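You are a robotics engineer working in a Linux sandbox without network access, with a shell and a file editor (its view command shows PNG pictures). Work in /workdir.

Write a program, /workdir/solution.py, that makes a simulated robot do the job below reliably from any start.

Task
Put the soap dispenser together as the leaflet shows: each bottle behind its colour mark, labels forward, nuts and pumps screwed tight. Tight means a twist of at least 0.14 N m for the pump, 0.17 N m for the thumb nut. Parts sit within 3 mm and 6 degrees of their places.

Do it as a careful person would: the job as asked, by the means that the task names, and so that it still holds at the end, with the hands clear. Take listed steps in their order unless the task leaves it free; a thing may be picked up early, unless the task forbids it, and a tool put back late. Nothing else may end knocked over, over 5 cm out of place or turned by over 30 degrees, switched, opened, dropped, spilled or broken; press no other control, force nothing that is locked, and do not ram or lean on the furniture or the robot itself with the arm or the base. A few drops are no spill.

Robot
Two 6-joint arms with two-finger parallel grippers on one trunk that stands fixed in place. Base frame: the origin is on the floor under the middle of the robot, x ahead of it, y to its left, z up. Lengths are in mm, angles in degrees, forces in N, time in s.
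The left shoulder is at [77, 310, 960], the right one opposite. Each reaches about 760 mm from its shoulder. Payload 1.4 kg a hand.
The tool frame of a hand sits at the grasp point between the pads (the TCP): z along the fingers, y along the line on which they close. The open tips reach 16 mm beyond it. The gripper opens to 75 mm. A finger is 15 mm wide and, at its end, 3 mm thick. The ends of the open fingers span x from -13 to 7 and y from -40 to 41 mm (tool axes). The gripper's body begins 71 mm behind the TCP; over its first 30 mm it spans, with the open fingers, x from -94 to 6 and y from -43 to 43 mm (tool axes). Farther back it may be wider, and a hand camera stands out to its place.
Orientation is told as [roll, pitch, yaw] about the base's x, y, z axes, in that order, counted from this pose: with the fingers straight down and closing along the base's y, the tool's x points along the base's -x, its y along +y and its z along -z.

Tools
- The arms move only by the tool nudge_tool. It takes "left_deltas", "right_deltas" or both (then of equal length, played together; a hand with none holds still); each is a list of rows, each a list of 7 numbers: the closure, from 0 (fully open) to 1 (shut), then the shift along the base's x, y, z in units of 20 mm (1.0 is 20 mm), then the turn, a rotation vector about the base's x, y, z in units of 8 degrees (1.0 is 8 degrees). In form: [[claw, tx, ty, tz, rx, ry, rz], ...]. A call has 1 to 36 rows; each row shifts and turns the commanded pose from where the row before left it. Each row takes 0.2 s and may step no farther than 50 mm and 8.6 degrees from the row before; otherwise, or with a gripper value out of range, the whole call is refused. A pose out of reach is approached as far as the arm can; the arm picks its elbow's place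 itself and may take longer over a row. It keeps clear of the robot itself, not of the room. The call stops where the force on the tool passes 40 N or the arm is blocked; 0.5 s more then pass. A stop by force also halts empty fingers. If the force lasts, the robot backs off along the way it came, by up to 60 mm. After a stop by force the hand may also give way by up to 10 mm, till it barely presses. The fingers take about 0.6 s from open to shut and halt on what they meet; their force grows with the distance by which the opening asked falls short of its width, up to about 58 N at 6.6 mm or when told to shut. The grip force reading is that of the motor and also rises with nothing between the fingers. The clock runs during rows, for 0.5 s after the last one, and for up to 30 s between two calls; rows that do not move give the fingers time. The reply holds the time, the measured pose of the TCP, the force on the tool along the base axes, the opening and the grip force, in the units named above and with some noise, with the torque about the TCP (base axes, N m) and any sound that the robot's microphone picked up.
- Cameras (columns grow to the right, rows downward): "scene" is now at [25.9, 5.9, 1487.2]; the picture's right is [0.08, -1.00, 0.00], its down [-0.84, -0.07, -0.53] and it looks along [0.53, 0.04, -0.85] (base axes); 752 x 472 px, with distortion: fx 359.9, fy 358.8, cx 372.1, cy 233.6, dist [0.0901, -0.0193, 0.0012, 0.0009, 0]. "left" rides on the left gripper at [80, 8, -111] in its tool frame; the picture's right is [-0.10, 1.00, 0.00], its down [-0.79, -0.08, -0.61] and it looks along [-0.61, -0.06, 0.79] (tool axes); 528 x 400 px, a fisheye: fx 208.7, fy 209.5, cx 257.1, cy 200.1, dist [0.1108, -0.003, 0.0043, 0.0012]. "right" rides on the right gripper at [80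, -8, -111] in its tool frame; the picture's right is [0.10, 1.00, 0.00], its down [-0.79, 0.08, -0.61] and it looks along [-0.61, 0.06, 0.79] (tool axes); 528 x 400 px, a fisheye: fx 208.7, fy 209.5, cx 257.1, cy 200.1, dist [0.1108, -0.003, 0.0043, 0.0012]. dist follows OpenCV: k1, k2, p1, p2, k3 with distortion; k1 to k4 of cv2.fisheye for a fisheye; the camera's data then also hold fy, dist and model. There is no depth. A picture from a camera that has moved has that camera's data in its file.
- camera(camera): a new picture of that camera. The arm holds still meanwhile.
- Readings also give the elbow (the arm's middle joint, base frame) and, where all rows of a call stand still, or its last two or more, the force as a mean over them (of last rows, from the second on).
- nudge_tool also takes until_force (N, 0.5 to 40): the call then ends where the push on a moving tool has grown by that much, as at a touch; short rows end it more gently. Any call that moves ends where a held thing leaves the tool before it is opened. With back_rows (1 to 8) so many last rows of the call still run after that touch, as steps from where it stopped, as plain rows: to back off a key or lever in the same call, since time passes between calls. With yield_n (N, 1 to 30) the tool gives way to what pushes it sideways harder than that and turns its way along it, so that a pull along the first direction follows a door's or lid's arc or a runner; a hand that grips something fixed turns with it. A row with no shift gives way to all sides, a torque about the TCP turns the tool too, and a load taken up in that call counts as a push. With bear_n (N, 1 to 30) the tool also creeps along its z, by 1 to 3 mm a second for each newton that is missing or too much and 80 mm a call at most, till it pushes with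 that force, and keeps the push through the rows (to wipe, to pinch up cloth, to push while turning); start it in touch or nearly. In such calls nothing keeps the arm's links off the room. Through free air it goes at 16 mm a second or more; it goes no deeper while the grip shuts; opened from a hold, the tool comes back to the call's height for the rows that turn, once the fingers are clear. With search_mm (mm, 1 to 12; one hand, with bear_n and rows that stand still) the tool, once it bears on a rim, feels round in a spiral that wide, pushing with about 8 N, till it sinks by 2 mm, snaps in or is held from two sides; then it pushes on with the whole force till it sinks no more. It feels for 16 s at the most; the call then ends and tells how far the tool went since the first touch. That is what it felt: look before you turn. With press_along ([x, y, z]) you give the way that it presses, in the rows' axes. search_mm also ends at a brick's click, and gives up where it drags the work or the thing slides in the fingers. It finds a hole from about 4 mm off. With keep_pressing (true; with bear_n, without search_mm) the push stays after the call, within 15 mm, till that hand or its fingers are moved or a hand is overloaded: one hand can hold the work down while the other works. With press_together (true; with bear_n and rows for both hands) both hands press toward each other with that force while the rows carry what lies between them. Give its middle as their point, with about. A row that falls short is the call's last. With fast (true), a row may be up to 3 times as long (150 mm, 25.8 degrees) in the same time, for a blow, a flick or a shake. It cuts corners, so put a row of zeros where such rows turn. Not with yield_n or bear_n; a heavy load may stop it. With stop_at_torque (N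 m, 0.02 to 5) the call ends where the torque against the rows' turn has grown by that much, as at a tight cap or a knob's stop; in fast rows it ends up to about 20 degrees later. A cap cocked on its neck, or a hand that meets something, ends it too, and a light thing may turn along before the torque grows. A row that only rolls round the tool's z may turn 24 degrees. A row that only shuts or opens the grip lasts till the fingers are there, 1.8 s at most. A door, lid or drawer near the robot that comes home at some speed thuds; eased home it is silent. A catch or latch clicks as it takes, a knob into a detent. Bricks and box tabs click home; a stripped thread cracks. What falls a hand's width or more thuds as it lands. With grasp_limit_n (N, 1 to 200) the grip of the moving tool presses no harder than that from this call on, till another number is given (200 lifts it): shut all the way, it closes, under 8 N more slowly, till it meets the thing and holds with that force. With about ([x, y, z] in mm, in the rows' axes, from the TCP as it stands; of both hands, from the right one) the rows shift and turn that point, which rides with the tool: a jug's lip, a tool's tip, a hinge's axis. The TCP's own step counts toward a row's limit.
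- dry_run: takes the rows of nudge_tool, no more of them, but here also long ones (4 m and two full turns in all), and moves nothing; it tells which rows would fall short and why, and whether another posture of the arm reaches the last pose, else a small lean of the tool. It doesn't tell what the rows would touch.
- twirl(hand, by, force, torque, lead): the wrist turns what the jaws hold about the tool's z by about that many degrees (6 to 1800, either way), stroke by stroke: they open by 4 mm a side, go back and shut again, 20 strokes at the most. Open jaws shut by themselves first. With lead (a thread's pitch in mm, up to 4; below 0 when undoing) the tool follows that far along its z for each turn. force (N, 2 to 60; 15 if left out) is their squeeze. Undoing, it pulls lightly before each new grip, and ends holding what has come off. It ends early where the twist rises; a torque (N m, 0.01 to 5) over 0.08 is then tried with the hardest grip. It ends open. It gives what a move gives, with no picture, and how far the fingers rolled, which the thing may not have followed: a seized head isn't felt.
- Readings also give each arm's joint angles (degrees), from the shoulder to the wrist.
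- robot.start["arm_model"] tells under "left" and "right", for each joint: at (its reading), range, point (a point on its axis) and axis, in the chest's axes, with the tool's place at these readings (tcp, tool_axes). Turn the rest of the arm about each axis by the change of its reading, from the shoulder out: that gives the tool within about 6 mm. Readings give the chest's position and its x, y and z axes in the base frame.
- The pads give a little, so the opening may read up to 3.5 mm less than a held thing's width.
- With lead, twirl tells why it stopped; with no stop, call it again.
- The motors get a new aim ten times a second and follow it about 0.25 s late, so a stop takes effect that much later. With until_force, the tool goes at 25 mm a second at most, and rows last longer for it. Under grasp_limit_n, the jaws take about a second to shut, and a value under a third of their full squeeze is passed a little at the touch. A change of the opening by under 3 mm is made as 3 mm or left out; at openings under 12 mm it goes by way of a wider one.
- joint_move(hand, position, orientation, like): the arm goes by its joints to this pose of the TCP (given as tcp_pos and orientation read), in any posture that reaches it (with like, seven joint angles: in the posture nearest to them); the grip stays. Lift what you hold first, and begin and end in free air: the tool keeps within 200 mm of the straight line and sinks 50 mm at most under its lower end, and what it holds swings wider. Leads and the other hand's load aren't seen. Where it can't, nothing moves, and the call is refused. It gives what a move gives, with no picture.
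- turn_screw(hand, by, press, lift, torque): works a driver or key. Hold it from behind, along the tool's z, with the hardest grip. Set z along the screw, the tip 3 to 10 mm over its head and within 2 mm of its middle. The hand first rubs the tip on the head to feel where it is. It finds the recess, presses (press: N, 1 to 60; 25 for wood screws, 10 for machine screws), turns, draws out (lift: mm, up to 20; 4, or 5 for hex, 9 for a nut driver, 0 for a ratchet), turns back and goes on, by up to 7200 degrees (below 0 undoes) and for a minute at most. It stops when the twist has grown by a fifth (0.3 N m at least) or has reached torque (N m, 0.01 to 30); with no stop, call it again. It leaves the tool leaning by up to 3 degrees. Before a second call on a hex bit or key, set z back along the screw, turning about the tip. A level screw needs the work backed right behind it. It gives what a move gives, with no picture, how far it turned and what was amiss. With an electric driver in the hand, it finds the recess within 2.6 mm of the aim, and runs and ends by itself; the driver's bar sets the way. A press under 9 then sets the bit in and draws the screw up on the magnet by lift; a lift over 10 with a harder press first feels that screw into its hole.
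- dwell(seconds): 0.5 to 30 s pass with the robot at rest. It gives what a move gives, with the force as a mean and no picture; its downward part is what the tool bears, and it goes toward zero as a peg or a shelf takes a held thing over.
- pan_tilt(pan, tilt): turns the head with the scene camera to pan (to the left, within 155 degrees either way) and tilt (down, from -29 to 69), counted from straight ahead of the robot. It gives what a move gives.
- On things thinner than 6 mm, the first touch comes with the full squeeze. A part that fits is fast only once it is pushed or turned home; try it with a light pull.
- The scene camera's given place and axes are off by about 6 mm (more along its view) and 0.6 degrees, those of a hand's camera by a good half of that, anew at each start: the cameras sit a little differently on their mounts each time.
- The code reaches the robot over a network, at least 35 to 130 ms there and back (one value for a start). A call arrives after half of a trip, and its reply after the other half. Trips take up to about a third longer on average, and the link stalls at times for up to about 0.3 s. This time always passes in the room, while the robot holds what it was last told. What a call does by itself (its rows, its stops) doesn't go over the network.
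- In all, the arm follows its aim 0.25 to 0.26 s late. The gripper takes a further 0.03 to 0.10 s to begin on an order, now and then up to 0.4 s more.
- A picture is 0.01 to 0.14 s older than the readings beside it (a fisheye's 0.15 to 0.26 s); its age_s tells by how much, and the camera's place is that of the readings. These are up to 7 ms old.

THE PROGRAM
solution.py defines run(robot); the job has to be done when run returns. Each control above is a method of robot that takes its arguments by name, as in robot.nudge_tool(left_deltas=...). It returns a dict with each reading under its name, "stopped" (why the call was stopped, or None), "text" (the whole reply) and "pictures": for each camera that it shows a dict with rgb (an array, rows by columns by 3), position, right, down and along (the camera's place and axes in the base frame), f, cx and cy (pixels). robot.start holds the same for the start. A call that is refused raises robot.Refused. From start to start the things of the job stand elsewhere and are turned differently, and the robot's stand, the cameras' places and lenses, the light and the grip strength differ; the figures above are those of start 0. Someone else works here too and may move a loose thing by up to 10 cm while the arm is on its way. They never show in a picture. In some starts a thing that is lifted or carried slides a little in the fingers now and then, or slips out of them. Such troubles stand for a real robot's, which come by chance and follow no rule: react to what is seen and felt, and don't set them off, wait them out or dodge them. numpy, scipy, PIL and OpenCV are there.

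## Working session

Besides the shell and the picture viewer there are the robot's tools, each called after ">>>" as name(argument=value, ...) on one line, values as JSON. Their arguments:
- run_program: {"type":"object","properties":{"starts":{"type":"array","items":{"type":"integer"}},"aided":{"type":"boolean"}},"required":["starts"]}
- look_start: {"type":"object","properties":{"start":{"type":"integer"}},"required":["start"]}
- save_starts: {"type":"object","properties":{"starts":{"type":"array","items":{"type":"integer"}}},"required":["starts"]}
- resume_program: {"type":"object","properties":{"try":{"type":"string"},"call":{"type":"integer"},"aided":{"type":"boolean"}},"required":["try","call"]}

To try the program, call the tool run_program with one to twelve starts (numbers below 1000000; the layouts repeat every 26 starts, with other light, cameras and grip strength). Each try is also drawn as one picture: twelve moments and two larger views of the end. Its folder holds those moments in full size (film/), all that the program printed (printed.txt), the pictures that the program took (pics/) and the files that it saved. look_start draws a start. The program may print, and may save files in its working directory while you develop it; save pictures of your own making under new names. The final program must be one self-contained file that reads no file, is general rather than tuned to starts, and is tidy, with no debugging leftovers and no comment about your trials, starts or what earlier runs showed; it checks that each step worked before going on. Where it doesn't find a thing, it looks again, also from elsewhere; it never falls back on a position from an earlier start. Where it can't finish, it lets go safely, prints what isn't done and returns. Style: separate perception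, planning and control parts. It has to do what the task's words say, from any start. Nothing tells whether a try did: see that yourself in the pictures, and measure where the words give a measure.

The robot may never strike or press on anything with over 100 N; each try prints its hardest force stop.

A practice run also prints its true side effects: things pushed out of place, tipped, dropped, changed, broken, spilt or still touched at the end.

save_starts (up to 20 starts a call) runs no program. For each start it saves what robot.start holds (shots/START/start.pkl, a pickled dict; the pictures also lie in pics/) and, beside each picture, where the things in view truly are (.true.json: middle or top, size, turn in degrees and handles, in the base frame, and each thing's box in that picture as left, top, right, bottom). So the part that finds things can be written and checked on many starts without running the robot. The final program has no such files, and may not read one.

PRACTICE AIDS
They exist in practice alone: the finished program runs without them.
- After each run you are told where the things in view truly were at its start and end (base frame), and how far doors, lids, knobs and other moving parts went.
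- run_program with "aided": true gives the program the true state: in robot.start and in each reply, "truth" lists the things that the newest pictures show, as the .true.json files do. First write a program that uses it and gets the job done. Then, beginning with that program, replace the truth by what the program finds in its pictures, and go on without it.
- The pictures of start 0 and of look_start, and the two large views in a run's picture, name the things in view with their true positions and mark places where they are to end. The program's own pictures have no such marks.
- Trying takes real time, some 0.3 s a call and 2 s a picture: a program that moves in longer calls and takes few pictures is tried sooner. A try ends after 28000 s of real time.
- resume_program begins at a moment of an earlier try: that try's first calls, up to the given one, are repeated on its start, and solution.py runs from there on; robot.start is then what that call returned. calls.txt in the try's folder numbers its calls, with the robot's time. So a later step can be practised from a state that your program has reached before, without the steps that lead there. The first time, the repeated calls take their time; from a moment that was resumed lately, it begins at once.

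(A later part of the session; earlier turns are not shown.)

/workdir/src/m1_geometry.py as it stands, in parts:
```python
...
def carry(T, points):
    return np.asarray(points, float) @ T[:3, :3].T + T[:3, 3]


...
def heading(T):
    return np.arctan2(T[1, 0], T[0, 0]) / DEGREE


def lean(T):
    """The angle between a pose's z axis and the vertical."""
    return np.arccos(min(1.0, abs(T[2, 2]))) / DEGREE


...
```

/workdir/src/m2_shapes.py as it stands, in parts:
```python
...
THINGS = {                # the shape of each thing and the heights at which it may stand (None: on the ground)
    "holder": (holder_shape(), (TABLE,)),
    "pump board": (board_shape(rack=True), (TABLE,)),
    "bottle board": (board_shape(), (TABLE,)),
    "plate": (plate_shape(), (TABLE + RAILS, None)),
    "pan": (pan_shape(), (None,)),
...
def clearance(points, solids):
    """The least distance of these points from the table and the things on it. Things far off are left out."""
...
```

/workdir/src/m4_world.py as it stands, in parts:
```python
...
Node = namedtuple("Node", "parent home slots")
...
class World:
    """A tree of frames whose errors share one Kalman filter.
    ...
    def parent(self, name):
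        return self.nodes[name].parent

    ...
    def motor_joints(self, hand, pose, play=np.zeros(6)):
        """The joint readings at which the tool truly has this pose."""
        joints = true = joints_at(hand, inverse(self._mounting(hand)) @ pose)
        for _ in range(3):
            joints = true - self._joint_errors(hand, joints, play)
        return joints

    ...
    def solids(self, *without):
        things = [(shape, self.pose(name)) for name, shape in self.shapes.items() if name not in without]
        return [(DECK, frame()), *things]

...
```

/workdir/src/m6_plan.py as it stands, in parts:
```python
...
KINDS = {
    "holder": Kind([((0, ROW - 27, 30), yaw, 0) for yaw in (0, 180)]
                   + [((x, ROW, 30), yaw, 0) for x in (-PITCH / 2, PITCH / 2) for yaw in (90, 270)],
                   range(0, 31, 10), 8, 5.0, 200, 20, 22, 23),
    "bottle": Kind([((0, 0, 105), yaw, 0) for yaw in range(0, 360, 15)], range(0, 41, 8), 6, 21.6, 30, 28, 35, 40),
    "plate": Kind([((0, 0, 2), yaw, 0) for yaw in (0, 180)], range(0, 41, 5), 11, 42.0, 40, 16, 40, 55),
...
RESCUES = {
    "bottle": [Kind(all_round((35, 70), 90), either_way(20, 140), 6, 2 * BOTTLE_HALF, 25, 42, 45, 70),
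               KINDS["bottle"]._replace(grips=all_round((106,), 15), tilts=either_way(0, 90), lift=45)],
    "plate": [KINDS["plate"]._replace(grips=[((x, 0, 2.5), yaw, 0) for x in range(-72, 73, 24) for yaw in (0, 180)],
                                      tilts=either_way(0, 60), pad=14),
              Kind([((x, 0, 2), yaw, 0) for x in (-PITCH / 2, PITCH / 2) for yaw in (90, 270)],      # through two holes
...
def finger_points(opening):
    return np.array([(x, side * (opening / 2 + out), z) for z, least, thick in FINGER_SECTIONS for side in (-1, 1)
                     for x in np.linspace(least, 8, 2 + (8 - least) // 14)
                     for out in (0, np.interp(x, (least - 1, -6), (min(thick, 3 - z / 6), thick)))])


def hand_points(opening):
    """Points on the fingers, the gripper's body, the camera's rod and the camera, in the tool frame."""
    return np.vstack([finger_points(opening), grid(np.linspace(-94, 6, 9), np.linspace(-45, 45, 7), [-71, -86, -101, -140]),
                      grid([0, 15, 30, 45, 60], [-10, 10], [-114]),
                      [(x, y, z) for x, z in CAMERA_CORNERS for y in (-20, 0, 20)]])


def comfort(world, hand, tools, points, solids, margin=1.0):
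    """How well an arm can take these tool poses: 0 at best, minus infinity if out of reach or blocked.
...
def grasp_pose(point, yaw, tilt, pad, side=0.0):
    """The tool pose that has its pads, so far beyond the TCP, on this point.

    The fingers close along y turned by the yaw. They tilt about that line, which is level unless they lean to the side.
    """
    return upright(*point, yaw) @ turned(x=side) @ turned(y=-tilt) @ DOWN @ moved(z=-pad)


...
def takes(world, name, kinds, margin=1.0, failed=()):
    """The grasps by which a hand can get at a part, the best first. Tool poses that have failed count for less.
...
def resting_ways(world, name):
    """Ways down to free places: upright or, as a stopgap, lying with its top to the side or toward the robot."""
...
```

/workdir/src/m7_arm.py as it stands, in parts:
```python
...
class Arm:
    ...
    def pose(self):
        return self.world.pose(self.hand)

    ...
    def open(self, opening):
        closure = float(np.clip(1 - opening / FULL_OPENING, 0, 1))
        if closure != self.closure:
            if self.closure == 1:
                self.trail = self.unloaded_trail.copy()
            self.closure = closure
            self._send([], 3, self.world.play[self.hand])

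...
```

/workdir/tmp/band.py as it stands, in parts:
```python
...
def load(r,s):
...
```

>>> run_program(starts=[64,65,66,67,68,69,70,71,72,73,74,75], aided=true)

```text
start 64: the program ran to its end; ended at 1890 s after 818 calls; force stops 0; side effects: none; picture: runs/040_start64/film.png
truly, at the start (base frame, mm): dispenser holder middle [410.0, 159.0, 798.0], turned -172.0 degrees; shampoo refill bottle middle [485.0, 311.0, 806.0], turned -64.0 degrees; conditioner refill bottle middle [448.0, 441.0, 806.0], turned -91.0 degrees; body wash refill bottle middle [387.0, 331.0, 806.0], turned -91.0 degrees; lock plate middle [340.0, -114.0, 763.0], turned 5.0 degrees; drip pan middle [325.0, 458.0, 757.0], turned -38.0 degrees; pump middle [485.0, -97.0, 813.0], turned -85.0 degrees; pump middle [490.0, -167.0, 813.0], turned -85.0 degrees; pump middle [496.0, -237.0, 813.0], turned -85.0 degrees; thumb nut middle [305.0, -231.0, 756.0], turned 72.0 degrees; thumb nut middle [401.0, -221.0, 756.0], turned 79.0 degrees; note block middle [258.0, 585.0, 780.0], turned -86.0 degrees; bottle board middle [388.0, 386.0, 744.0], turned -91.0 degrees; steel cup middle [258.0, 680.0, 777.0], turned -90.0 degrees; green caddy middle [435.0, 630.0, 772.0], turned -90.0 degrees; pump board middle [381.0, -176.0, 780.0], turned -85.0 degrees
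truly, at the end (base frame, mm): dispenser holder middle [358.0, 111.0, 798.0], turned -172.0 degrees; shampoo refill bottle middle [416.0, 97.0, 809.0], turned -174.0 degrees; conditioner refill bottle middle [361.0, 89.0, 809.0], turned -174.0 degrees; body wash refill bottle middle [305.0, 81.0, 809.0], turned -174.0 degrees; lock plate middle [361.0, 89.0, 845.0], turned 8.0 degrees; drip pan middle [354.0, 145.0, 760.0], turned 8.0 degrees; pump middle [360.0, 95.0, 842.0], turned -176.0 degrees; pump middle [414.0, 92.0, 842.0], turned -18.0 degrees; pump middle [304.0, 87.0, 842.0], turned -170.0 degrees; thumb nut middle [254.0, 74.0, 854.0], turned 7.0 degrees; thumb nut middle [468.0, 104.0, 854.0], turned 143.0 degrees; note block middle [258.0, 585.0, 780.0], turned -86.0 degrees; steel cup middle [258.0, 680.0, 777.0], turned -90.0 degrees; green caddy middle [435.0, 630.0, 772.0], turned -90.0 degrees; bottle board middle [388.0, 386.0, 744.0], turned -91.0 degrees
Could not screw the second nut on: the right arm was stopped: stopped in row 5 (right hand): the held thing left the tool; the commanded pose is now the measured one.
Could not screw the second nut on: the second nut is not where it was.
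The dispenser is put together.

start 65: the program ran to its end; ended at 1801 s after 774 calls; force stops 0; side effects: none; picture: runs/040_start65/film.png
truly, at the start (base frame, mm): dispenser holder middle [343.0, 135.0, 798.0], turned -28.0 degrees; shampoo refill bottle middle [484.0, 363.0, 806.0], turned -144.0 degrees; conditioner refill bottle middle [449.0, 453.0, 806.0], turned -89.0 degrees; body wash refill bottle middle [391.0, 342.0, 806.0], turned -89.0 degrees; lock plate middle [364.0, -80.0, 763.0], turned 2.0 degrees; drip pan middle [320.0, 417.0, 757.0], turned -85.0 degrees; pump middle [509.0, -70.0, 813.0], turned -88.0 degrees; pump middle [511.0, -140.0, 813.0], turned -88.0 degrees; pump middle [514.0, -210.0, 813.0], turned -88.0 degrees; thumb nut middle [336.0, -174.0, 756.0], turned 60.0 degrees; thumb nut middle [383.0, -189.0, 756.0], turned -88.0 degrees; pump board middle [402.0, -143.0, 780.0], turned -88.0 degrees; bottle board middle [390.0, 397.0, 744.0], turned -89.0 degrees
truly, at the end (base frame, mm): dispenser holder middle [346.0, 87.0, 798.0], turned -23.0 degrees; shampoo refill bottle middle [303.0, 129.0, 809.0], turned -25.0 degrees; conditioner refill bottle middle [355.0, 107.0, 809.0], turned -25.0 degrees; body wash refill bottle middle [406.0, 85.0, 809.0], turned -25.0 degrees; lock plate middle [354.0, 108.0, 845.0], turned -23.0 degrees; drip pan middle [382.0, 365.0, 757.0], turned -84.0 degrees; pump middle [301.0, 124.0, 842.0], turned -21.0 degrees; pump middle [404.0, 80.0, 842.0], turned -22.0 degrees; pump middle [353.0, 102.0, 842.0], turned -21.0 degrees; thumb nut middle [255.0, 149.0, 854.0], turned 36.0 degrees; thumb nut middle [454.0, 65.0, 854.0], turned -97.0 degrees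; note block middle [258.0, 585.0, 780.0], turned -86.0 degrees; steel cup middle [258.0, 680.0, 777.0], turned -90.0 degrees; green caddy middle [435.0, 630.0, 772.0], turned -90.0 degrees; bottle board middle [390.0, 397.0, 744.0], turned -89.0 degrees
Could not put the drip pan in: the pan is not where it was.
Could not put the drip pan in: no hand can get at the pan.
Could not put the drip pan in: no hand can get at the pan.
Could not put the drip pan in: no hand can get at the pan.
Could not put the drip pan in: no hand can get at the pan.
Not done: put the drip pan in; check the dispenser

start 66: the program ran to its end; ended at 1842 s after 817 calls; force stops 0; side effects: none; picture: runs/040_start66/film.png
truly, at the start (base frame, mm): dispenser holder middle [433.0, 111.0, 798.0], turned 10.0 degrees; shampoo refill bottle middle [552.0, 378.0, 806.0], turned -63.0 degrees; conditioner refill bottle middle [523.0, 492.0, 806.0], turned -90.0 degrees; body wash refill bottle middle [451.0, 392.0, 806.0], turned -105.0 degrees; lock plate middle [414.0, -83.0, 763.0], turned 5.0 degrees; drip pan middle [353.0, 438.0, 757.0], turned -90.0 degrees; pump middle [558.0, -66.0, 813.0], turned -85.0 degrees; pump middle [564.0, -136.0, 813.0], turned -85.0 degrees; pump middle [570.0, -205.0, 813.0], turned -85.0 degrees; thumb nut middle [394.0, -208.0, 756.0], turned 85.0 degrees; thumb nut middle [439.0, -191.0, 756.0], turned -85.0 degrees; note block middle [308.0, 635.0, 780.0], turned -86.0 degrees; bottle board middle [463.0, 437.0, 744.0], turned -90.0 degrees; steel cup middle [308.0, 730.0, 777.0], turned -90.0 degrees; green caddy middle [485.0, 680.0, 772.0], turned -90.0 degrees
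truly, at the end (base frame, mm): dispenser holder middle [365.0, 103.0, 798.0], turned 95.0 degrees; shampoo refill bottle middle [348.0, 45.0, 809.0], turned 94.0 degrees; conditioner refill bottle middle [343.0, 101.0, 809.0], turned 94.0 degrees; body wash refill bottle middle [337.0, 157.0, 809.0], turned 94.0 degrees; lock plate middle [343.0, 101.0, 845.0], turned 96.0 degrees; drip pan middle [398.0, 107.0, 760.0], turned 95.0 degrees; pump middle [348.0, 102.0, 842.0], turned 98.0 degrees; pump middle [343.0, 158.0, 842.0], turned 98.0 degrees; pump middle [353.0, 46.0, 842.0], turned 99.0 degrees; thumb nut middle [332.0, 209.0, 854.0], turned 107.0 degrees; thumb nut middle [353.0, -7.0, 854.0], turned -6.0 degrees; note block middle [308.0, 635.0, 780.0], turned -86.0 degrees; steel cup middle [308.0, 730.0, 777.0], turned -90.0 degrees; green caddy middle [485.0, 680.0, 772.0], turned -90.0 degrees; bottle board middle [463.0, 437.0, 744.0], turned -90.0 degrees
The dispenser is put together.

start 67: the program ran to its end; ended at 1831 s after 796 calls; force stops 0; side effects: none; picture: runs/040_start67/film.png
truly, at the start (base frame, mm): dispenser holder middle [358.0, 189.0, 798.0], turned 169.0 degrees; shampoo refill bottle middle [486.0, 369.0, 806.0], turned -98.0 degrees; conditioner refill bottle middle [455.0, 445.0, 806.0], turned 163.0 degrees; body wash refill bottle middle [388.0, 366.0, 806.0], turned -68.0 degrees; lock plate middle [369.0, -68.0, 763.0], turned 3.0 degrees; drip pan middle [343.0, 526.0, 757.0], turned -167.0 degrees; pump middle [514.0, -56.0, 813.0], turned -87.0 degrees; pump middle [517.0, -126.0, 813.0], turned -87.0 degrees; pump middle [520.0, -196.0, 813.0], turned -87.0 degrees; thumb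 nut middle [332.0, -177.0, 756.0], turned -41.0 degrees; thumb nut middle [390.0, -177.0, 756.0], turned -87.0 degrees; bottle board middle [390.0, 438.0, 744.0], turned -98.0 degrees; pump board middle [408.0, -131.0, 780.0], turned -87.0 degrees; leaflet middle [709.0, 191.0, 873.0], turned -85.0 degrees
truly, at the end (base frame, mm): dispenser holder middle [358.0, 141.0, 798.0], turned 171.0 degrees; shampoo refill bottle middle [409.0, 110.0, 809.0], turned 169.0 degrees; conditioner refill bottle middle [354.0, 119.0, 809.0], turned 169.0 degrees; body wash refill bottle middle [299.0, 128.0, 809.0], turned 169.0 degrees; lock plate middle [355.0, 119.0, 845.0], turned -9.0 degrees; drip pan middle [363.0, 173.0, 760.0], turned 171.0 degrees; pump middle [410.0, 116.0, 842.0], turned 171.0 degrees; pump middle [300.0, 134.0, 842.0], turned 169.0 degrees; pump middle [354.0, 125.0, 842.0], turned 175.0 degrees; thumb nut middle [461.0, 102.0, 854.0], turned -61.0 degrees; thumb nut middle [247.0, 137.0, 854.0], turned -50.0 degrees; note block middle [258.0, 635.0, 780.0], turned -86.0 degrees; steel cup middle [258.0, 730.0, 777.0], turned -90.0 degrees; bottle board middle [390.0, 438.0, 744.0], turned -98.0 degrees; green caddy middle [435.0, 680.0, 772.0], turned -90.0 degrees
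The dispenser is put together.

start 68: the program ran to its end; ended at 1912 s after 841 calls; force stops 0; side effects: none; picture: runs/040_start68/film.png
truly, at the start (base frame, mm): dispenser holder middle [365.0, 136.0, 798.0], turned 19.0 degrees; shampoo refill bottle middle [476.0, 377.0, 806.0], turned -93.0 degrees; conditioner refill bottle middle [437.0, 489.0, 806.0], turned -93.0 degrees; body wash refill bottle middle [371.0, 382.0, 806.0], turned -93.0 degrees; lock plate middle [374.0, -68.0, 763.0], turned 1.0 degrees; drip pan middle [318.0, 534.0, 757.0], turned 171.0 degrees; pump middle [519.0, -60.0, 813.0], turned -89.0 degrees; pump middle [521.0, -130.0, 813.0], turned -89.0 degrees; pump middle [522.0, -200.0, 813.0], turned -89.0 degrees; thumb nut middle [312.0, -180.0, 756.0], turned -89.0 degrees; thumb nut middle [428.0, -158.0, 756.0], turned 57.0 degrees; bottle board middle [374.0, 437.0, 744.0], turned -93.0 degrees; pump board middle [411.0, -132.0, 780.0], turned -89.0 degrees; leaflet middle [694.0, 112.0, 873.0], turned -88.0 degrees
truly, at the end (base frame, mm): dispenser holder middle [340.0, 97.0, 798.0], turned 7.0 degrees; shampoo refill bottle middle [282.0, 112.0, 809.0], turned 5.0 degrees; conditioner refill bottle middle [338.0, 119.0, 809.0], turned 5.0 degrees; body wash refill bottle middle [394.0, 125.0, 809.0], turned 5.0 degrees; lock plate middle [338.0, 118.0, 845.0], turned 7.0 degrees; drip pan middle [344.0, 64.0, 760.0], turned -174.0 degrees; pump middle [283.0, 107.0, 842.0], turned 8.0 degrees; pump middle [337.0, 113.0, 842.0], turned -6.0 degrees; pump middle [394.0, 120.0, 842.0], turned 5.0 degrees; thumb nut middle [445.0, 131.0, 854.0], turned -34.0 degrees; thumb nut middle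 [231.0, 107.0, 854.0], turned -63.0 degrees; note block middle [258.0, 635.0, 780.0], turned -86.0 degrees; steel cup middle [258.0, 730.0, 777.0], turned -90.0 degrees; bottle board middle [374.0, 437.0, 744.0], turned -93.0 degrees; green caddy middle [435.0, 680.0, 772.0], turned -90.0 degrees
The dispenser is put together.

start 69: the program ran to its end; ended at 1743 s after 763 calls; force stops 0; side effects: none; picture: runs/040_start69/film.png
truly, at the start (base frame, mm): dispenser holder middle [485.0, 92.0, 798.0], turned -41.0 degrees; shampoo refill bottle middle [526.0, 293.0, 806.0], turned 116.0 degrees; conditioner refill bottle middle [497.0, 414.0, 806.0], turned -95.0 degrees; body wash refill bottle middle [428.0, 310.0, 806.0], turned -95.0 degrees; lock plate middle [420.0, -138.0, 763.0], turned 0.0 degrees; drip pan middle [344.0, 386.0, 757.0], turned 73.0 degrees; pump middle [566.0, -133.0, 813.0], turned -90.0 degrees; pump middle [566.0, -203.0, 813.0], turned -90.0 degrees; pump middle [566.0, -273.0, 813.0], turned -90.0 degrees; thumb nut middle [349.0, -255.0, 756.0], turned 32.0 degrees; thumb nut middle [421.0, -238.0, 756.0], turned -42.0 degrees; note block middle [308.0, 585.0, 780.0], turned -86.0 degrees; bottle board middle [433.0, 364.0, 744.0], turned -95.0 degrees; steel cup middle [308.0, 680.0, 777.0], turned -90.0 degrees; pump board middle [456.0, -203.0, 780.0], turned -90.0 degrees; green caddy middle [485.0, 630.0, 772.0], turned -90.0 degrees
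truly, at the end (base frame, mm): dispenser holder middle [358.0, 86.0, 798.0], turned -70.0 degrees; shampoo refill bottle middle [360.0, 146.0, 809.0], turned -72.0 degrees; conditioner refill bottle middle [379.0, 93.0, 809.0], turned -72.0 degrees; body wash refill bottle middle [398.0, 41.0, 809.0], turned -72.0 degrees; lock plate middle [380.0, 93.0, 845.0], turned 110.0 degrees; drip pan middle [328.0, 74.0, 760.0], turned -70.0 degrees; pump middle [374.0, 91.0, 842.0], turned -69.0 degrees; pump middle [354.0, 144.0, 842.0], turned -68.0 degrees; pump middle [393.0, 39.0, 842.0], turned -68.0 degrees; thumb nut middle [416.0, -8.0, 854.0], turned 10.0 degrees; thumb nut middle [342.0, 195.0, 854.0], turned 97.0 degrees; note block middle [308.0, 585.0, 780.0], turned -86.0 degrees; steel cup middle [308.0, 680.0, 777.0], turned -90.0 degrees; green caddy middle [485.0, 630.0, 772.0], turned -90.0 degrees; bottle board middle [433.0, 364.0, 744.0], turned -95.0 degrees
The dispenser is put together.

start 70: the program ran to its end; ended at 1991 s after 879 calls; force stops 0; side effects: none; picture: runs/040_start70/film.png
truly, at the start (base frame, mm): dispenser holder middle [471.0, 119.0, 798.0], turned -77.0 degrees; shampoo refill bottle middle [499.0, 357.0, 806.0], turned -82.0 degrees; conditioner refill bottle middle [454.0, 434.0, 806.0], turned 79.0 degrees; body wash refill bottle middle [395.0, 343.0, 806.0], turned -82.0 degrees; lock plate middle [376.0, -109.0, 763.0], turned 1.0 degrees; drip pan middle [291.0, 326.0, 757.0], turned 89.0 degrees; pump middle [521.0, -101.0, 813.0], turned -89.0 degrees; pump middle [523.0, -171.0, 813.0], turned -89.0 degrees; pump middle [525.0, -241.0, 813.0], turned -89.0 degrees; thumb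 nut middle [372.0, -214.0, 756.0], turned -154.0 degrees; thumb nut middle [435.0, -207.0, 756.0], turned 120.0 degrees; pump board middle [414.0, -173.0, 780.0], turned -89.0 degrees; note block middle [258.0, 635.0, 780.0], turned -86.0 degrees; bottle board middle [388.0, 397.0, 744.0], turned -82.0 degrees; steel cup middle [258.0, 730.0, 777.0], turned -90.0 degrees; green caddy middle [435.0, 680.0, 772.0], turned -90.0 degrees
truly, at the end (base frame, mm): dispenser holder middle [370.0, 86.0, 798.0], turned -72.0 degrees; shampoo refill bottle middle [373.0, 146.0, 809.0], turned -73.0 degrees; conditioner refill bottle middle [391.0, 93.0, 809.0], turned -73.0 degrees; body wash refill bottle middle [408.0, 40.0, 809.0], turned -73.0 degrees; lock plate middle [391.0, 92.0, 845.0], turned -71.0 degrees; drip pan middle [339.0, 75.0, 760.0], turned 109.0 degrees; pump middle [403.0, 38.0, 842.0], turned -72.0 degrees; pump middle [367.0, 146.0, 842.0], turned -86.0 degrees; pump middle [386.0, 91.0, 842.0], turned -67.0 degrees; thumb nut middle [356.0, 195.0, 854.0], turned -136.0 degrees; thumb nut middle [425.0, -10.0, 854.0], turned 145.0 degrees; note block middle [258.0, 635.0, 780.0], turned -86.0 degrees; steel cup middle [258.0, 730.0, 777.0], turned -90.0 degrees; green caddy middle [435.0, 680.0, 772.0], turned -90.0 degrees; bottle board middle [388.0, 397.0, 744.0], turned -82.0 degrees
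Could not put the lock plate on: a finger met something on its way down to the plate.
Could not put the lock plate on: it does not lie on the posts.
The dispenser is put together.

start 71: the program ran to its end; ended at 1873 s after 791 calls; force stops 0; side effects: none; picture: runs/040_start71/film.png
truly, at the start (base frame, mm): dispenser holder middle [369.0, 118.0, 798.0], turned -17.0 degrees; shampoo refill bottle middle [502.0, 428.0, 806.0], turned -85.0 degrees; conditioner refill bottle middle [433.0, 515.0, 806.0], turned -23.0 degrees; body wash refill bottle middle [397.0, 419.0, 806.0], turned -85.0 degrees; lock plate middle [354.0, -56.0, 763.0], turned 0.0 degrees; drip pan middle [306.0, 480.0, 757.0], turned 116.0 degrees; pump middle [500.0, -50.0, 813.0], turned -90.0 degrees; pump middle [500.0, -120.0, 813.0], turned -90.0 degrees; pump middle [501.0, -190.0, 813.0], turned -90.0 degrees; thumb nut middle [335.0, -162.0, 756.0], turned -72.0 degrees; thumb nut middle [396.0, -156.0, 756.0], turned -24.0 degrees; bottle board middle [393.0, 474.0, 744.0], turned -85.0 degrees; pump board middle [391.0, -121.0, 780.0], turned -90.0 degrees; leaflet middle [734.0, 165.0, 873.0], turned -107.0 degrees
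truly, at the end (base frame, mm): dispenser holder middle [348.0, 100.0, 798.0], turned -16.0 degrees; shampoo refill bottle middle [300.0, 137.0, 809.0], turned -18.0 degrees; conditioner refill bottle middle [354.0, 122.0, 809.0], turned -18.0 degrees; body wash refill bottle middle [408.0, 106.0, 809.0], turned -18.0 degrees; lock plate middle [353.0, 122.0, 845.0], turned -16.0 degrees; drip pan middle [339.0, 68.0, 760.0], turned -16.0 degrees; pump middle [301.0, 132.0, 842.0], turned 12.0 degrees; pump middle [352.0, 117.0, 842.0], turned -29.0 degrees; pump middle [407.0, 101.0, 842.0], turned -15.0 degrees; thumb nut middle [250.0, 152.0, 854.0], turned -103.0 degrees; thumb nut middle [458.0, 92.0, 854.0], turned -7.0 degrees; note block middle [258.0, 685.0, 780.0], turned -86.0 degrees; steel cup middle [258.0, 780.0, 777.0], turned -90.0 degrees; bottle board middle [393.0, 474.0, 744.0], turned -85.0 degrees; green caddy middle [435.0, 730.0, 772.0], turned -90.0 degrees
Could not put the drip pan in: the pan is not where it was.
The dispenser is put together.

start 72: the program ran to its end; ended at 1923 s after 842 calls; force stops 0; side effects: none; picture: runs/040_start72/film.png
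truly, at the start (base frame, mm): dispenser holder middle [408.0, 138.0, 798.0], turned 20.0 degrees; shampoo refill bottle middle [552.0, 382.0, 806.0], turned -88.0 degrees; conditioner refill bottle middle [519.0, 504.0, 806.0], turned -124.0 degrees; body wash refill bottle middle [447.0, 378.0, 806.0], turned -88.0 degrees; lock plate middle [416.0, -95.0, 763.0], turned 1.0 degrees; drip pan middle [356.0, 339.0, 757.0], turned 105.0 degrees; pump middle [562.0, -88.0, 813.0], turned -89.0 degrees; pump middle [562.0, -158.0, 813.0], turned -89.0 degrees; pump middle [563.0, -228.0, 813.0], turned -89.0 degrees; thumb nut middle [353.0, -205.0, 756.0], turned -89.0 degrees; thumb nut middle [481.0, -223.0, 756.0], turned 145.0 degrees; note block middle [308.0, 635.0, 780.0], turned -86.0 degrees; bottle board middle [445.0, 433.0, 744.0], turned -88.0 degrees; steel cup middle [308.0, 730.0, 777.0], turned -90.0 degrees; green caddy middle [485.0, 680.0, 772.0], turned -90.0 degrees
truly, at the end (base frame, mm): dispenser holder middle [380.0, 82.0, 798.0], turned 92.0 degrees; shampoo refill bottle middle [360.0, 26.0, 809.0], turned 90.0 degrees; conditioner refill bottle middle [358.0, 82.0, 809.0], turned 90.0 degrees; body wash refill bottle middle [357.0, 138.0, 809.0], turned 90.0 degrees; lock plate middle [358.0, 81.0, 845.0], turned -88.0 degrees; drip pan middle [414.0, 82.0, 760.0], turned -88.0 degrees; pump middle [366.0, 24.0, 842.0], turned 75.0 degrees; pump middle [364.0, 81.0, 842.0], turned 79.0 degrees; pump middle [362.0, 138.0, 842.0], turned 95.0 degrees; thumb nut middle [362.0, -26.0, 854.0], turned 12.0 degrees; thumb nut middle [355.0, 190.0, 854.0], turned -106.0 degrees; note block middle [308.0, 635.0, 780.0], turned -86.0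 degrees; steel cup middle [308.0, 730.0, 777.0], turned -90.0 degrees; bottle board middle [445.0, 433.0, 744.0], turned -88.0 degrees; green caddy middle [485.0, 680.0, 772.0], turned -90.0 degrees
Could not put the green bottle in: the left arm was stopped: stopped in row 4 (left hand): the held thing left the tool; the commanded pose is now the measured one.
The dispenser is put together.

start 73: the program ran to its end; ended at 1844 s after 783 calls; force stops 0; side effects: none; picture: runs/040_start73/film.png
truly, at the start (base frame, mm): dispenser holder middle [351.0, 127.0, 798.0], turned -22.0 degrees; shampoo refill bottle middle [435.0, 312.0, 806.0], turned -88.0 degrees; conditioner refill bottle middle [386.0, 420.0, 806.0], turned -88.0 degrees; body wash refill bottle middle [331.0, 308.0, 806.0], turned -88.0 degrees; lock plate middle [322.0, -110.0, 763.0], turned -3.0 degrees; drip pan middle [260.0, 436.0, 757.0], turned 39.0 degrees; pump middle [468.0, -114.0, 813.0], turned -93.0 degrees; pump middle [464.0, -184.0, 813.0], turned -93.0 degrees; pump middle [459.0, -254.0, 813.0], turned -93.0 degrees; thumb nut middle [252.0, -216.0, 756.0], turned -93.0 degrees; thumb nut middle [373.0, -240.0, 756.0], turned -106.0 degrees; bottle board middle [328.0, 363.0, 744.0], turned -88.0 degrees; pump board middle [354.0, -177.0, 780.0], turned -93.0 degrees; leaflet middle [669.0, 104.0, 873.0], turned -89.0 degrees
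truly, at the end (base frame, mm): dispenser holder middle [347.0, 90.0, 798.0], turned -21.0 degrees; shampoo refill bottle middle [303.0, 131.0, 809.0], turned -23.0 degrees; conditioner refill bottle middle [355.0, 111.0, 809.0], turned -23.0 degrees; body wash refill bottle middle [407.0, 90.0, 809.0], turned -23.0 degrees; lock plate middle [354.0, 111.0, 845.0], turned -21.0 degrees; drip pan middle [260.0, 436.0, 757.0], turned 39.0 degrees; pump middle [301.0, 126.0, 842.0], turned -20.0 degrees; pump middle [405.0, 85.0, 842.0], turned -22.0 degrees; pump middle [353.0, 105.0, 842.0], turned -17.0 degrees; thumb nut middle [455.0, 71.0, 854.0], turned 17.0 degrees; thumb nut middle [254.0, 150.0, 854.0], turned 134.0 degrees; note block middle [208.0, 585.0, 780.0], turned -86.0 degrees; steel cup middle [208.0, 680.0, 777.0], turned -90.0 degrees; green caddy middle [385.0, 630.0, 772.0], turned -90.0 degrees; bottle board middle [328.0, 363.0, 744.0], turned -88.0 degrees
Could not screw the second nut on: the second nut is not where it was.
Could not put the drip pan in: no hand can get at the pan.
Could not put the drip pan in: no hand can get at the pan.
Could not put the drip pan in: no hand can get at the pan.
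Could not put the drip pan in: no hand can get at the pan.
Could not put the drip pan in: no hand can get at the pan.
Not done: put the drip pan in; check the dispenser

start 74: the program ran to its end; ended at 1692 s after 747 calls; force stops 0; side effects: none; picture: runs/040_start74/film.png
truly, at the start (base frame, mm): dispenser holder middle [403.0, 131.0, 798.0], turned -8.0 degrees; shampoo refill bottle middle [496.0, 323.0, 806.0], turned -93.0 degrees; conditioner refill bottle middle [449.0, 420.0, 806.0], turned -105.0 degrees; body wash refill bottle middle [392.0, 329.0, 806.0], turned -93.0 degrees; lock plate middle [371.0, -146.0, 763.0], turned 3.0 degrees; drip pan middle [299.0, 398.0, 757.0], turned -120.0 degrees; pump middle [516.0, -133.0, 813.0], turned -87.0 degrees; pump middle [520.0, -203.0, 813.0], turned -87.0 degrees; pump middle [524.0, -273.0, 813.0], turned -87.0 degrees; thumb nut middle [313.0, -260.0, 756.0], turned -87.0 degrees; thumb nut middle [422.0, -267.0, 756.0], turned -179.0 degrees; pump board middle [411.0, -209.0, 780.0], turned -87.0 degrees; bottle board middle [395.0, 383.0, 744.0], turned -93.0 degrees; leaflet middle [730.0, 75.0, 873.0], turned -90.0 degrees
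truly, at the end (base frame, mm): dispenser holder middle [360.0, 94.0, 798.0], turned -7.0 degrees; shampoo refill bottle middle [306.0, 122.0, 809.0], turned -8.0 degrees; conditioner refill bottle middle [362.0, 116.0, 809.0], turned -8.0 degrees; body wash refill bottle middle [418.0, 110.0, 809.0], turned -8.0 degrees; lock plate middle [362.0, 116.0, 845.0], turned -7.0 degrees; drip pan middle [355.0, 61.0, 760.0], turned 173.0 degrees; pump middle [362.0, 110.0, 842.0], turned -4.0 degrees; pump middle [415.0, 105.0, 842.0], turned -29.0 degrees; pump middle [305.0, 117.0, 842.0], turned -17.0 degrees; thumb nut middle [469.0, 104.0, 854.0], turned -46.0 degrees; thumb nut middle [255.0, 128.0, 854.0], turned 120.0 degrees; note block middle [258.0, 585.0, 780.0], turned -86.0 degrees; steel cup middle [258.0, 680.0, 777.0], turned -90.0 degrees; green caddy middle [435.0, 630.0, 772.0], turned -90.0 degrees; bottle board middle [395.0, 383.0, 744.0], turned -93.0 degrees
The dispenser is put together.

start 75: the program ran to its end; ended at 1971 s after 866 calls; force stops 0; side effects: none; picture: runs/040_start75/film.png
truly, at the start (base frame, mm): dispenser holder middle [394.0, 179.0, 798.0], turned 165.0 degrees; shampoo refill bottle middle [481.0, 392.0, 806.0], turned -71.0 degrees; conditioner refill bottle middle [437.0, 493.0, 806.0], turned 166.0 degrees; body wash refill bottle middle [384.0, 410.0, 806.0], turned -92.0 degrees; lock plate middle [352.0, -46.0, 763.0], turned 4.0 degrees; drip pan middle [292.0, 527.0, 757.0], turned 117.0 degrees; pump middle [497.0, -30.0, 813.0], turned -86.0 degrees; pump middle [502.0, -100.0, 813.0], turned -86.0 degrees; pump middle [507.0, -170.0, 813.0], turned -86.0 degrees; thumb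 nut middle [315.0, -163.0, 756.0], turned -154.0 degrees; thumb nut middle [428.0, -142.0, 756.0], turned 177.0 degrees; note block middle [258.0, 685.0, 780.0], turned -86.0 degrees; bottle board middle [387.0, 465.0, 744.0], turned -92.0 degrees; steel cup middle [258.0, 780.0, 777.0], turned -90.0 degrees; green caddy middle [435.0, 730.0, 772.0], turned -90.0 degrees; pump board middle [393.0, -108.0, 780.0], turned -86.0 degrees
truly, at the end (base frame, mm): dispenser holder middle [373.0, 129.0, 798.0], turned 166.0 degrees; shampoo refill bottle middle [422.0, 95.0, 809.0], turned 166.0 degrees; conditioner refill bottle middle [367.0, 108.0, 809.0], turned 165.0 degrees; body wash refill bottle middle [313.0, 121.0, 809.0], turned 165.0 degrees; lock plate middle [368.0, 107.0, 845.0], turned -14.0 degrees; drip pan middle [381.0, 161.0, 760.0], turned 166.0 degrees; pump middle [369.0, 113.0, 842.0], turned 166.0 degrees; pump middle [314.0, 127.0, 842.0], turned 170.0 degrees; pump middle [417.0, 93.0, 843.0], turned -74.0 degrees; thumb nut middle [472.0, 82.0, 854.0], turned -8.0 degrees; thumb nut middle [263.0, 134.0, 854.0], turned 84.0 degrees; note block middle [258.0, 685.0, 780.0], turned -86.0 degrees; bottle board middle [387.0, 465.0, 744.0], turned -92.0 degrees; steel cup middle [258.0, 780.0, 777.0], turned -90.0 degrees; green caddy middle [435.0, 730.0, 772.0], turned -90.0 degrees
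Could not put the lock plate on: the left arm was stopped: stopped in row 7 (left hand): the held thing left the tool; the commanded pose is now the measured one.
The dispenser is put together.
```

```bash
cd /workdir; for s in 65 73; do echo "--- $s"; awk '/== put the drip/{p=1} p' runs/040_start$s/trace.txt | grep -v -E "settle|END" | cut -c1-170 | head -32; done
```

```text
--- 65
 754  1722 == put the drip pan in
 754  1722 plan pan left w 40.0 tilt 0.0 at take 0.0 at place 16.27 rating -0.0 cost 0.0 0s
 754  1722 take pan
 754  1722 grip pan
 755  1723 travel left
 757  1730   see l bobo:0.85/0.78/0.85 !pan:0.06/1.00/0.05
 757  1730       pan on None T(-75.5 270.0 17 y-61 t0) err(-76.7 22.8 0.5 y-1 l0)  
 757  1730 TROUBLE in see the pan is not where it was
 757  1730 clear
 761  1742   see s holder:0.73/0.45/0.72 pubo:0.82/1.00/0.81 bobo:0.81/0.89/0.80 plate:0.75/0.42/0.62 !pan:0.10/1.00/0.09 fipu:0.69/0.92/0.63 sepu:0.71/0.93/0.67 thpu:0.7
 761  1742       pan on None T(-75.5 270.0 17 y-61 t0) err(-76.7 22.8 0.5 y-1 l0)  
 761  1742 lose pan
 761  1742   see s holder:0.73/0.45/0.72 pubo:0.82/1.00/0.81 bobo:0.80/0.90/0.79 plate:0.75/0.42/0.61 fipu:0.69/0.92/0.63 sepu:0.71/0.93/0.67 thpu:0.70/0.95/0.69 grbo:0.7
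 762  1742   see s holder:0.73/0.45/0.72 pubo:0.82/1.00/0.81 bobo:0.80/0.90/0.78 plate:0.75/0.41/0.58 fipu:0.67/0.92/0.60 sepu:0.71/0.93/0.68 thpu:0.72/0.95/0.71 grbo:0.7
 762  1742 travel left
 765  1751   see l holder:0.67/0.48/0.57 pubo:0.75/0.48/0.71 bobo:0.80/0.88/0.76 plate:0.69/0.51/0.65 fipu:0.68/0.86/0.66 sepu:0.71/0.88/0.66 thpu:0.64/0.89/0.50 orbo:0.6
 765  1751 travel left
 767  1757   see l bobo:0.80/0.83/0.77
 767  1757 travel left
 769  1761   see l bobo:0.81/0.85/0.79
 769  1761 find_stray pan 4 rating 0.85 31s
 769  1761 stray pan True None T(-75.5 270.0 17 y-61 t0) err(0.1 -1.2 0.5 y-0 l0)
 769  1761 plan pan NONE 0s
 769  1761 plan pan NONE 0s
 769  1761 TROUBLE in rearrange no hand can get at the pan
 769  1761 clear
 772  1797   see s holder:0.73/0.45/0.72 pubo:0.82/1.00/0.81 bobo:0.81/0.88/0.79 plate:0.75/0.41/0.59 fipu:0.68/0.92/0.62 sepu:0.72/0.93/0.69 thpu:0.72/0.95/0.69 grbo:0.7
 772  1797       pan on None T(-75.5 270.0 17 y-61 t0) err(0.5 -1.1 0.7 y-0 l0)  
 772  1797   see s holder:0.73/0.45/0.72 pubo:0.82/1.00/0.81 bobo:0.81/0.88/0.79 plate:0.75/0.41/0.59 fipu:0.68/0.92/0.62 sepu:0.72/0.93/0.69 thpu:0.72/0.95/0.70 grbo:0.7
 772  1797       pan on None T(-75.5 270.0 17 y-61 t0) err(0.5 -1.2 0.7 y-0 l1)  
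 772  1797 plan pan NONE 0s
 772  1797 plan pan NONE 0s
--- 73
 777  1826 == put the drip pan in
 777  1826 plan pan NONE 0s
 777  1826 plan pan NONE 0s
 777  1826 plan pan NONE 0s
 777  1826 TROUBLE in rearrange no hand can get at the pan
 777  1826 clear
 780  1837   see s holder:0.76/0.46/0.75 pubo:0.82/0.82/0.81 plate:0.79/0.39/0.66 pan:0.82/0.58/0.69 fipu:0.69/0.91/0.66 sepu:0.73/0.93/0.72 thpu:0.74/0.94/0.71 orbo:0.78
 780  1837       pan on None T(-205.2 291.8 17 y60 t0) err(-2.1 -1.5 -8.5 y1 l0)  
 780  1837   see s holder:0.76/0.46/0.75 pubo:0.82/0.82/0.81 plate:0.79/0.39/0.66 pan:0.82/0.58/0.67 fipu:0.70/0.91/0.67 sepu:0.74/0.93/0.73 thpu:0.74/0.94/0.72 orbo:0.78
 780  1837       pan on None T(-205.2 291.8 17 y60 t0) err(-1.9 -1.4 -8.5 y1 l0)  
 780  1837 plan pan NONE 0s
 780  1837 plan pan NONE 0s
 780  1837 plan pan NONE 0s
 780  1837 TROUBLE in rearrange no hand can get at the pan
 780  1837 clear
 781  1837   see s holder:0.76/0.46/0.75 pubo:0.82/0.82/0.81 plate:0.78/0.39/0.65 pan:0.82/0.58/0.68 fipu:0.70/0.91/0.67 sepu:0.74/0.93/0.72 thpu:0.75/0.94/0.73 orbo:0.77
 781  1837       pan on None T(-205.2 291.8 17 y60 t0) err(-1.8 -1.3 -8.5 y1 l0)  
 781  1837   see s holder:0.76/0.46/0.75 pubo:0.82/0.82/0.81 plate:0.78/0.39/0.66 pan:0.82/0.58/0.68 fipu:0.70/0.91/0.68 sepu:0.74/0.93/0.73 thpu:0.75/0.94/0.74 orbo:0.78
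 781  1837       pan on None T(-205.2 291.8 17 y60 t0) err(-1.7 -1.2 -8.5 y1 l0)  
 781  1837 plan pan NONE 0s
 781  1837 plan pan NONE 0s
 781  1837 plan pan NONE 0s
 781  1837 TROUBLE in rearrange no hand can get at the pan
 781  1837 clear
 782  1837   see s holder:0.76/0.46/0.76 pubo:0.82/0.82/0.81 plate:0.78/0.39/0.64 pan:0.82/0.58/0.67 fipu:0.70/0.91/0.67 sepu:0.74/0.93/0.73 thpu:0.75/0.95/0.73 orbo:0.77
 782  1837       pan on None T(-205.2 291.8 17 y60 t0) err(-1.6 -1.1 -8.5 y1 l0)  
 782  1837   see s holder:0.76/0.46/0.76 pubo:0.82/0.82/0.81 plate:0.78/0.39/0.64 pan:0.82/0.58/0.67 fipu:0.71/0.91/0.68 sepu:0.74/0.93/0.73 thpu:0.75/0.95/0.73 orbo:0.76
 782  1837       pan on None T(-205.2 291.8 17 y60 t0) err(-1.6 -1.0 -8.5 y1 l0)  
 782  1837 plan pan NONE 0s
 782  1837 plan pan NONE 0s
 782  1837 plan pan NONE 0s
 782  1837 TROUBLE in rearrange no hand can get at the pan
```

```bash
cd /workdir && awk '/== screw the third pump/{p=1} /== put the drip/{p=0} p' runs/040_start75/trace.txt | grep -E "==|stroke|point|tighten|TROUBLE|third pump on" | cut -c1-190; echo; for s in 64 71; do grep -E "== done screw the (first|second|third) pump" runs/040_start$s/trace.txt | cut -c1-120; done
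```

```text
 722  1657 == screw the third pump on
 726  1674       third pump on None T(-180.6 191.0 73 y108 t0) err(0.4 -0.1 0.3 y-2 l0)  
 730  1682       third pump on None T(-180.6 191.0 73 y108 t0) err(0.4 -0.1 0.3 y-2 l0)  
 736  1692       third pump on right T(-180.6 191.0 144 y109 t0) err(-0.1 -0.4 -0.4 y-2 l1) grip [   4.3   -0.2   21.4   99.4 -130.2  -17. ] 
 738  1699       third pump on right T(54.8 28.1 192 y-168 t1) err(-0.6 0.3 0.6 y-1 l1) grip [   4.4   -0.2   21.2   98.5 -130.6  -17.1] 
 740  1703       third pump on right T(53.9 27.9 186 y-169 t1) err(0.2 -0.3 1.6 y-1 l0) grip [   4.5   -0.2   21.    98.6 -130.6  -17. ] 
 742  1706       third pump on right T(54.3 30.0 159 y-169 t1) err(-0.7 -0.1 0.8 y-1 l1) grip [   4.4   -0.2   21.4   98.6 -130.5  -17. ] 
 747  1718       third pump on right T(55.6 29.3 124 y-170 t9) err(-0.2 0.4 0.5 y-0 l9) grip [   4.4   -0.2   21.2   98.2 -131.1  -16.7] 
 752  1727       third pump on right T(55.1 27.1 109 y-170 t1) err(-0.7 -0.1 0.2 y-0 l1) grip [   4.3   -0.2   21.2   98.2 -131.1  -16.4] 
 756  1733       third pump on holder T(55.1 27.1 109 y-170 t0) err(-0.1 0.3 -0.4 y-2 l0)  
 756  1733 point third pump left 10
 761  1754       third pump on holder T(55.1 27.1 109 y-170 t0) err(-0.2 -0.1 -0.7 y-2 l1)  
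 763  1758       third pump on holder T(55.1 27.1 109 y-170 t0) err(-0.2 -0.2 -0.7 y-2 l1)  
 771  1776       third pump on holder T(57.7 16.5 108 y6 t0) err(-1.1 -0.6 0.6 y-1 l1)  
 771  1776 tighten third pump left 10
 774  1780       third pump on holder T(57.7 16.5 108 y6 t0) err(-1.0 -0.6 0.7 y-1 l1)  
 779  1795   stroke left to 0.0 of 230.0 twists [-0.02, -0.01, 0.02] free 0.07 h 4.52
 782  1798       third pump on holder T(60.4 26.4 107 y136 t0) err(-0.6 -0.6 -0.8 y-0 l0)  
 785  1807       third pump on holder T(60.4 26.4 107 y136 t0) err(-0.6 -0.6 -0.7 y-1 l0)  
 790  1822   stroke left to 0.0 of 230.0 twists [0.0, -0.02, 0.01] free 0.07 h 2.52
 793  1824       third pump on holder T(51.9 19.1 105 y-61 t0) err(-0.9 -0.2 -0.5 y1 l0)  
 797  1836       third pump on holder T(51.9 19.1 105 y-61 t0) err(-1.0 -0.1 -0.4 y1 l0)  
 810  1858   stroke left to 0.0 of 230.0 twists [0.03, 0.01, -0.02, 0.01, 0.02, 0.01, -0.01, 0.01, -0.02, 0.01, 0.03] free 0.07 h 0.87
 813  1860       third pump on holder T(60.9 24.5 103 y116 t0) err(-0.4 -0.0 0.2 y2 l0)  
 817  1872       third pump on holder T(60.9 24.5 103 y116 t0) err(-0.4 0.1 0.2 y3 l0)  
 829  1891   stroke left to 55.57 of 230.0 twists [0.01, -0.05, 0.0, 0.0, 0.0, 0.05, 0.09, 0.19, 0.55, 0.38] free 0.07 h 0.3
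 832  1894       third pump on holder T(56.8 16.2 102 y4 t0) err(1.4 0.4 0.4 y22 l0)  
 833  1897 == done screw the third pump on T(56.8 16.2 102 y4 t0) err(1.4 0.4 0.4 y22 l0) | holder T(373.0 129.0 798 y166 t0) err(-7.7 4.3 0.0 y1 l0)

 539  1295 == done screw the first pump on T(-52.8 26.6 102 y154 t0) err(-0.5 0.1 0.2 y-4 l0) | holder T(358.0 111.0 798
 656  1544 == done screw the second pump on T(0.2 16.1 102 y-4 t0) err(-0.2 0.1 0.4 y1 l0) | holder T(358.0 111.0 798 y-
 784  1815 == done screw the third pump on T(56.8 16.3 102 y2 t0) err(1.7 0.7 0.3 y22 l0) | holder T(358.0 111.0 798 y-1
 514  1221 == done screw the first pump on T(55.5 16.9 102 y1 t0) err(0.9 -0.2 0.3 y3 l0) | holder T(348.0 100.0 798 y-1
 635  1486 == done screw the second pump on T(-0.8 17.4 102 y-13 t0) err(1.2 -0.7 0.6 y16 l0) | holder T(348.0 100.0 798
 745  1733 == done screw the third pump on T(-54.0 17.8 102 y28 t0) err(-1.7 -0.9 0.3 y-26 l0) | holder T(348.0 100.0 79
```

```bash
cd /workdir && sed -n 30,80p tmp/lib.py | cut -c1-260; cat > tmp/p1.py <<'EOF'
exec(open('/workdir/tmp/lib.py').read())
for s in (65,73):
    f=sorted(glob.glob(f'/workdir/runs/040_start{s}/w_*.pkl'))[-1];d,cam,pic,tr=pickle.load(open(f,'rb'))
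    W=World.__new__(World);W.__dict__=d;W.nodes={k:Node(*v) for k,v in W.nodes.items()};W.shapes={k:THINGS[k][0] for k in W.shapes}
    print(s,W.pose('pan')[:3,3],W.pose('pan','bottle board')[:3,3],heading(W.pose('pan','bottle board')),lean(W.pose('pan')),W.pose('bottle board')[:3,3],len(takes(W,'pan',[KINDS['pan']],6)),len(takes(W,'pan',RESCUES['pan'],2)),len(resting_ways(W,'pan')))
    k=KINDS['pan']
    for yaw in (0,180):
        tool=W.pose('pan')@grasp_pose((0,0,12.5),yaw,0,12);print(W.motor_joints('left',tool),[(n,round(clearance(carry(tool,finger_points(44)),[(W.shapes[n],W.pose(n))]),1)) for n in W.shapes if n in('pan','bottle board')],comfort(W,'left',[tool],hand_points(48),W.solids(),6))
    print([(n,W.parent(n)) for n in W.shapes])
EOF
python3 tmp/p1.py; grep -n -E "search (pan|bottle board)" runs/040_start73/trace.txt | cut -c1-150
```

```text
    ims=list(ims);rows=[]
    for i in range(0,len(ims),cols):
        h=max(m.shape[0] for m in ims[i:i+cols]);rows.append(np.hstack([cv2.copyMakeBorder(m,0,h-m.shape[0],0,2,0) for m in ims[i:i+cols]]))
    w=max(r.shape[1] for r in rows);m=np.vstack([cv2.copyMakeBorder(r,0,2,0,w-r.shape[1],0) for r in rows])
    if w>maxw: m=cv2.resize(m,None,fx=maxw/w,fy=maxw/w,interpolation=cv2.INTER_AREA)
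    cv2.imwrite(f,m)
def load_world(f):
    W=World.__new__(World);W.__dict__=pickle.load(open(f,'rb')) if isinstance(f,str) else f;W.nodes={k:Node(*v) for k,v in W.nodes.items()};W.shapes={k:shape_of(k) for k in W.shapes};return W
TNAMES={'dispenser holder':'holder','lock plate':'plate','thumb nut':'nut','drip pan':'pan','pump':'pump','bottle board':'bottle board','pump board':'pump board','shampoo refill bottle':'orange bottle','conditioner refill bottle':'white bottle','body wash refi
CENTRE={'holder':(0,0,58),'plate':(0,0,2),'nut':(0,0,7.5),'pan':(0,0,8.5),'pump':(0,-5.5,-7.7),'bottle':(0,0,57),'board':(0,0,4)}
def load_w(f):
    Wd,cam,pic,tr=pickle.load(open(f,'rb'));W=World.__new__(World);W.__dict__=Wd;W.nodes={k:Node(*v) for k,v in W.nodes.items()};W.shapes={k:THINGS[k][0] for k in W.shapes};return W,cam,pic,tr
def true_of(W,name,tr):
    k=name if name in TNAMES.values() else name.split()[-1];c=carry(W.pose(name),CENTRE[name.split()[-1]])
    ts=[t for t in tr or [] if TNAMES.get(t['name'])==k]
    if not ts: return None,None
    t=min(ts,key=lambda t:length(np.array(t['centre'])-c));return t,c-t['centre']
def load_s(f):
    Wd,vs,n,place,tr,rating,pose=pickle.load(open(f,'rb'));W=World.__new__(World);W.__dict__=Wd;W.nodes={k:Node(*v) for k,v in W.nodes.items()};W.shapes={k:THINGS[k][0] for k in W.shapes}
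    views=[]
    for pic,cam,P,free in vs:
        v=View(pic,cam);v.pose=P;v.free=free;views.append(v)
    return W,views,n,place,tr,rating,pose
65 [374.71 365.01 766.35] [-32.07   8.43  26.35] 4.856045877790324 0.974918243214368 [382.3 397.3 740. ] 0 0 166
[  20.52  144.58   13.59 -158.27   -3.53  103.13] [('bottle board', np.float64(-62.4)), ('pan', np.float64(-62.4))] -inf
[   5.29  145.52   13.59 -158.87   -3.47  -92.04] [('bottle board', np.float64(-63.8)), ('pan', np.float64(-63.8))] -inf
[('holder', None), ('pump board', None), ('bottle board', None), ('plate', 'holder'), ('first pump', 'holder'), ('second pump', 'holder'), ('third pump', 'holder'), ('orange bottle', 'holder'), ('green bottle', 'holder'), ('white bottle', 'holder'), ('first nut', 'holder'), ('second nut', 'holder'), ('pan', None)]
73 [263.6  432.99 740.  ] [79.3  63.85  0.  ] -52.93095188746783 0.0 [331.08 356.75 740.  ] 0 0 170
[ 33.95  23.43 130.39  26.41   2.2    4.49] [('pan', np.float64(2.4)), ('bottle board', np.float64(-0.5))] -inf
[  31.69    9.65  151.59   19.13    2.2  -173.16] [('pan', np.float64(2.4)), ('bottle board', np.float64(-0.5))] -inf
[('holder', None), ('pump board', None), ('plate', 'holder'), ('pan', None), ('first pump', 'holder'), ('second pump', 'holder'), ('third pump', 'holder'), ('orange bottle', 'holder'), ('green bottle', 'holder'), ('white bottle', 'holder'), ('first nut', 'holder'), ('bottle board', None), ('second nut', 'holder')]
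5:   4    13 search bottle board no
7:   4    13 search pan T(-200.1 252.4 17 y61 t0) err(1.5 6.1 -8.5 y1 l0)
321: 278   678 search bottle board T(-115.6 248.1 4 y-67 t0) err(-1.5 -6.3 0.0 y1 l0)
```

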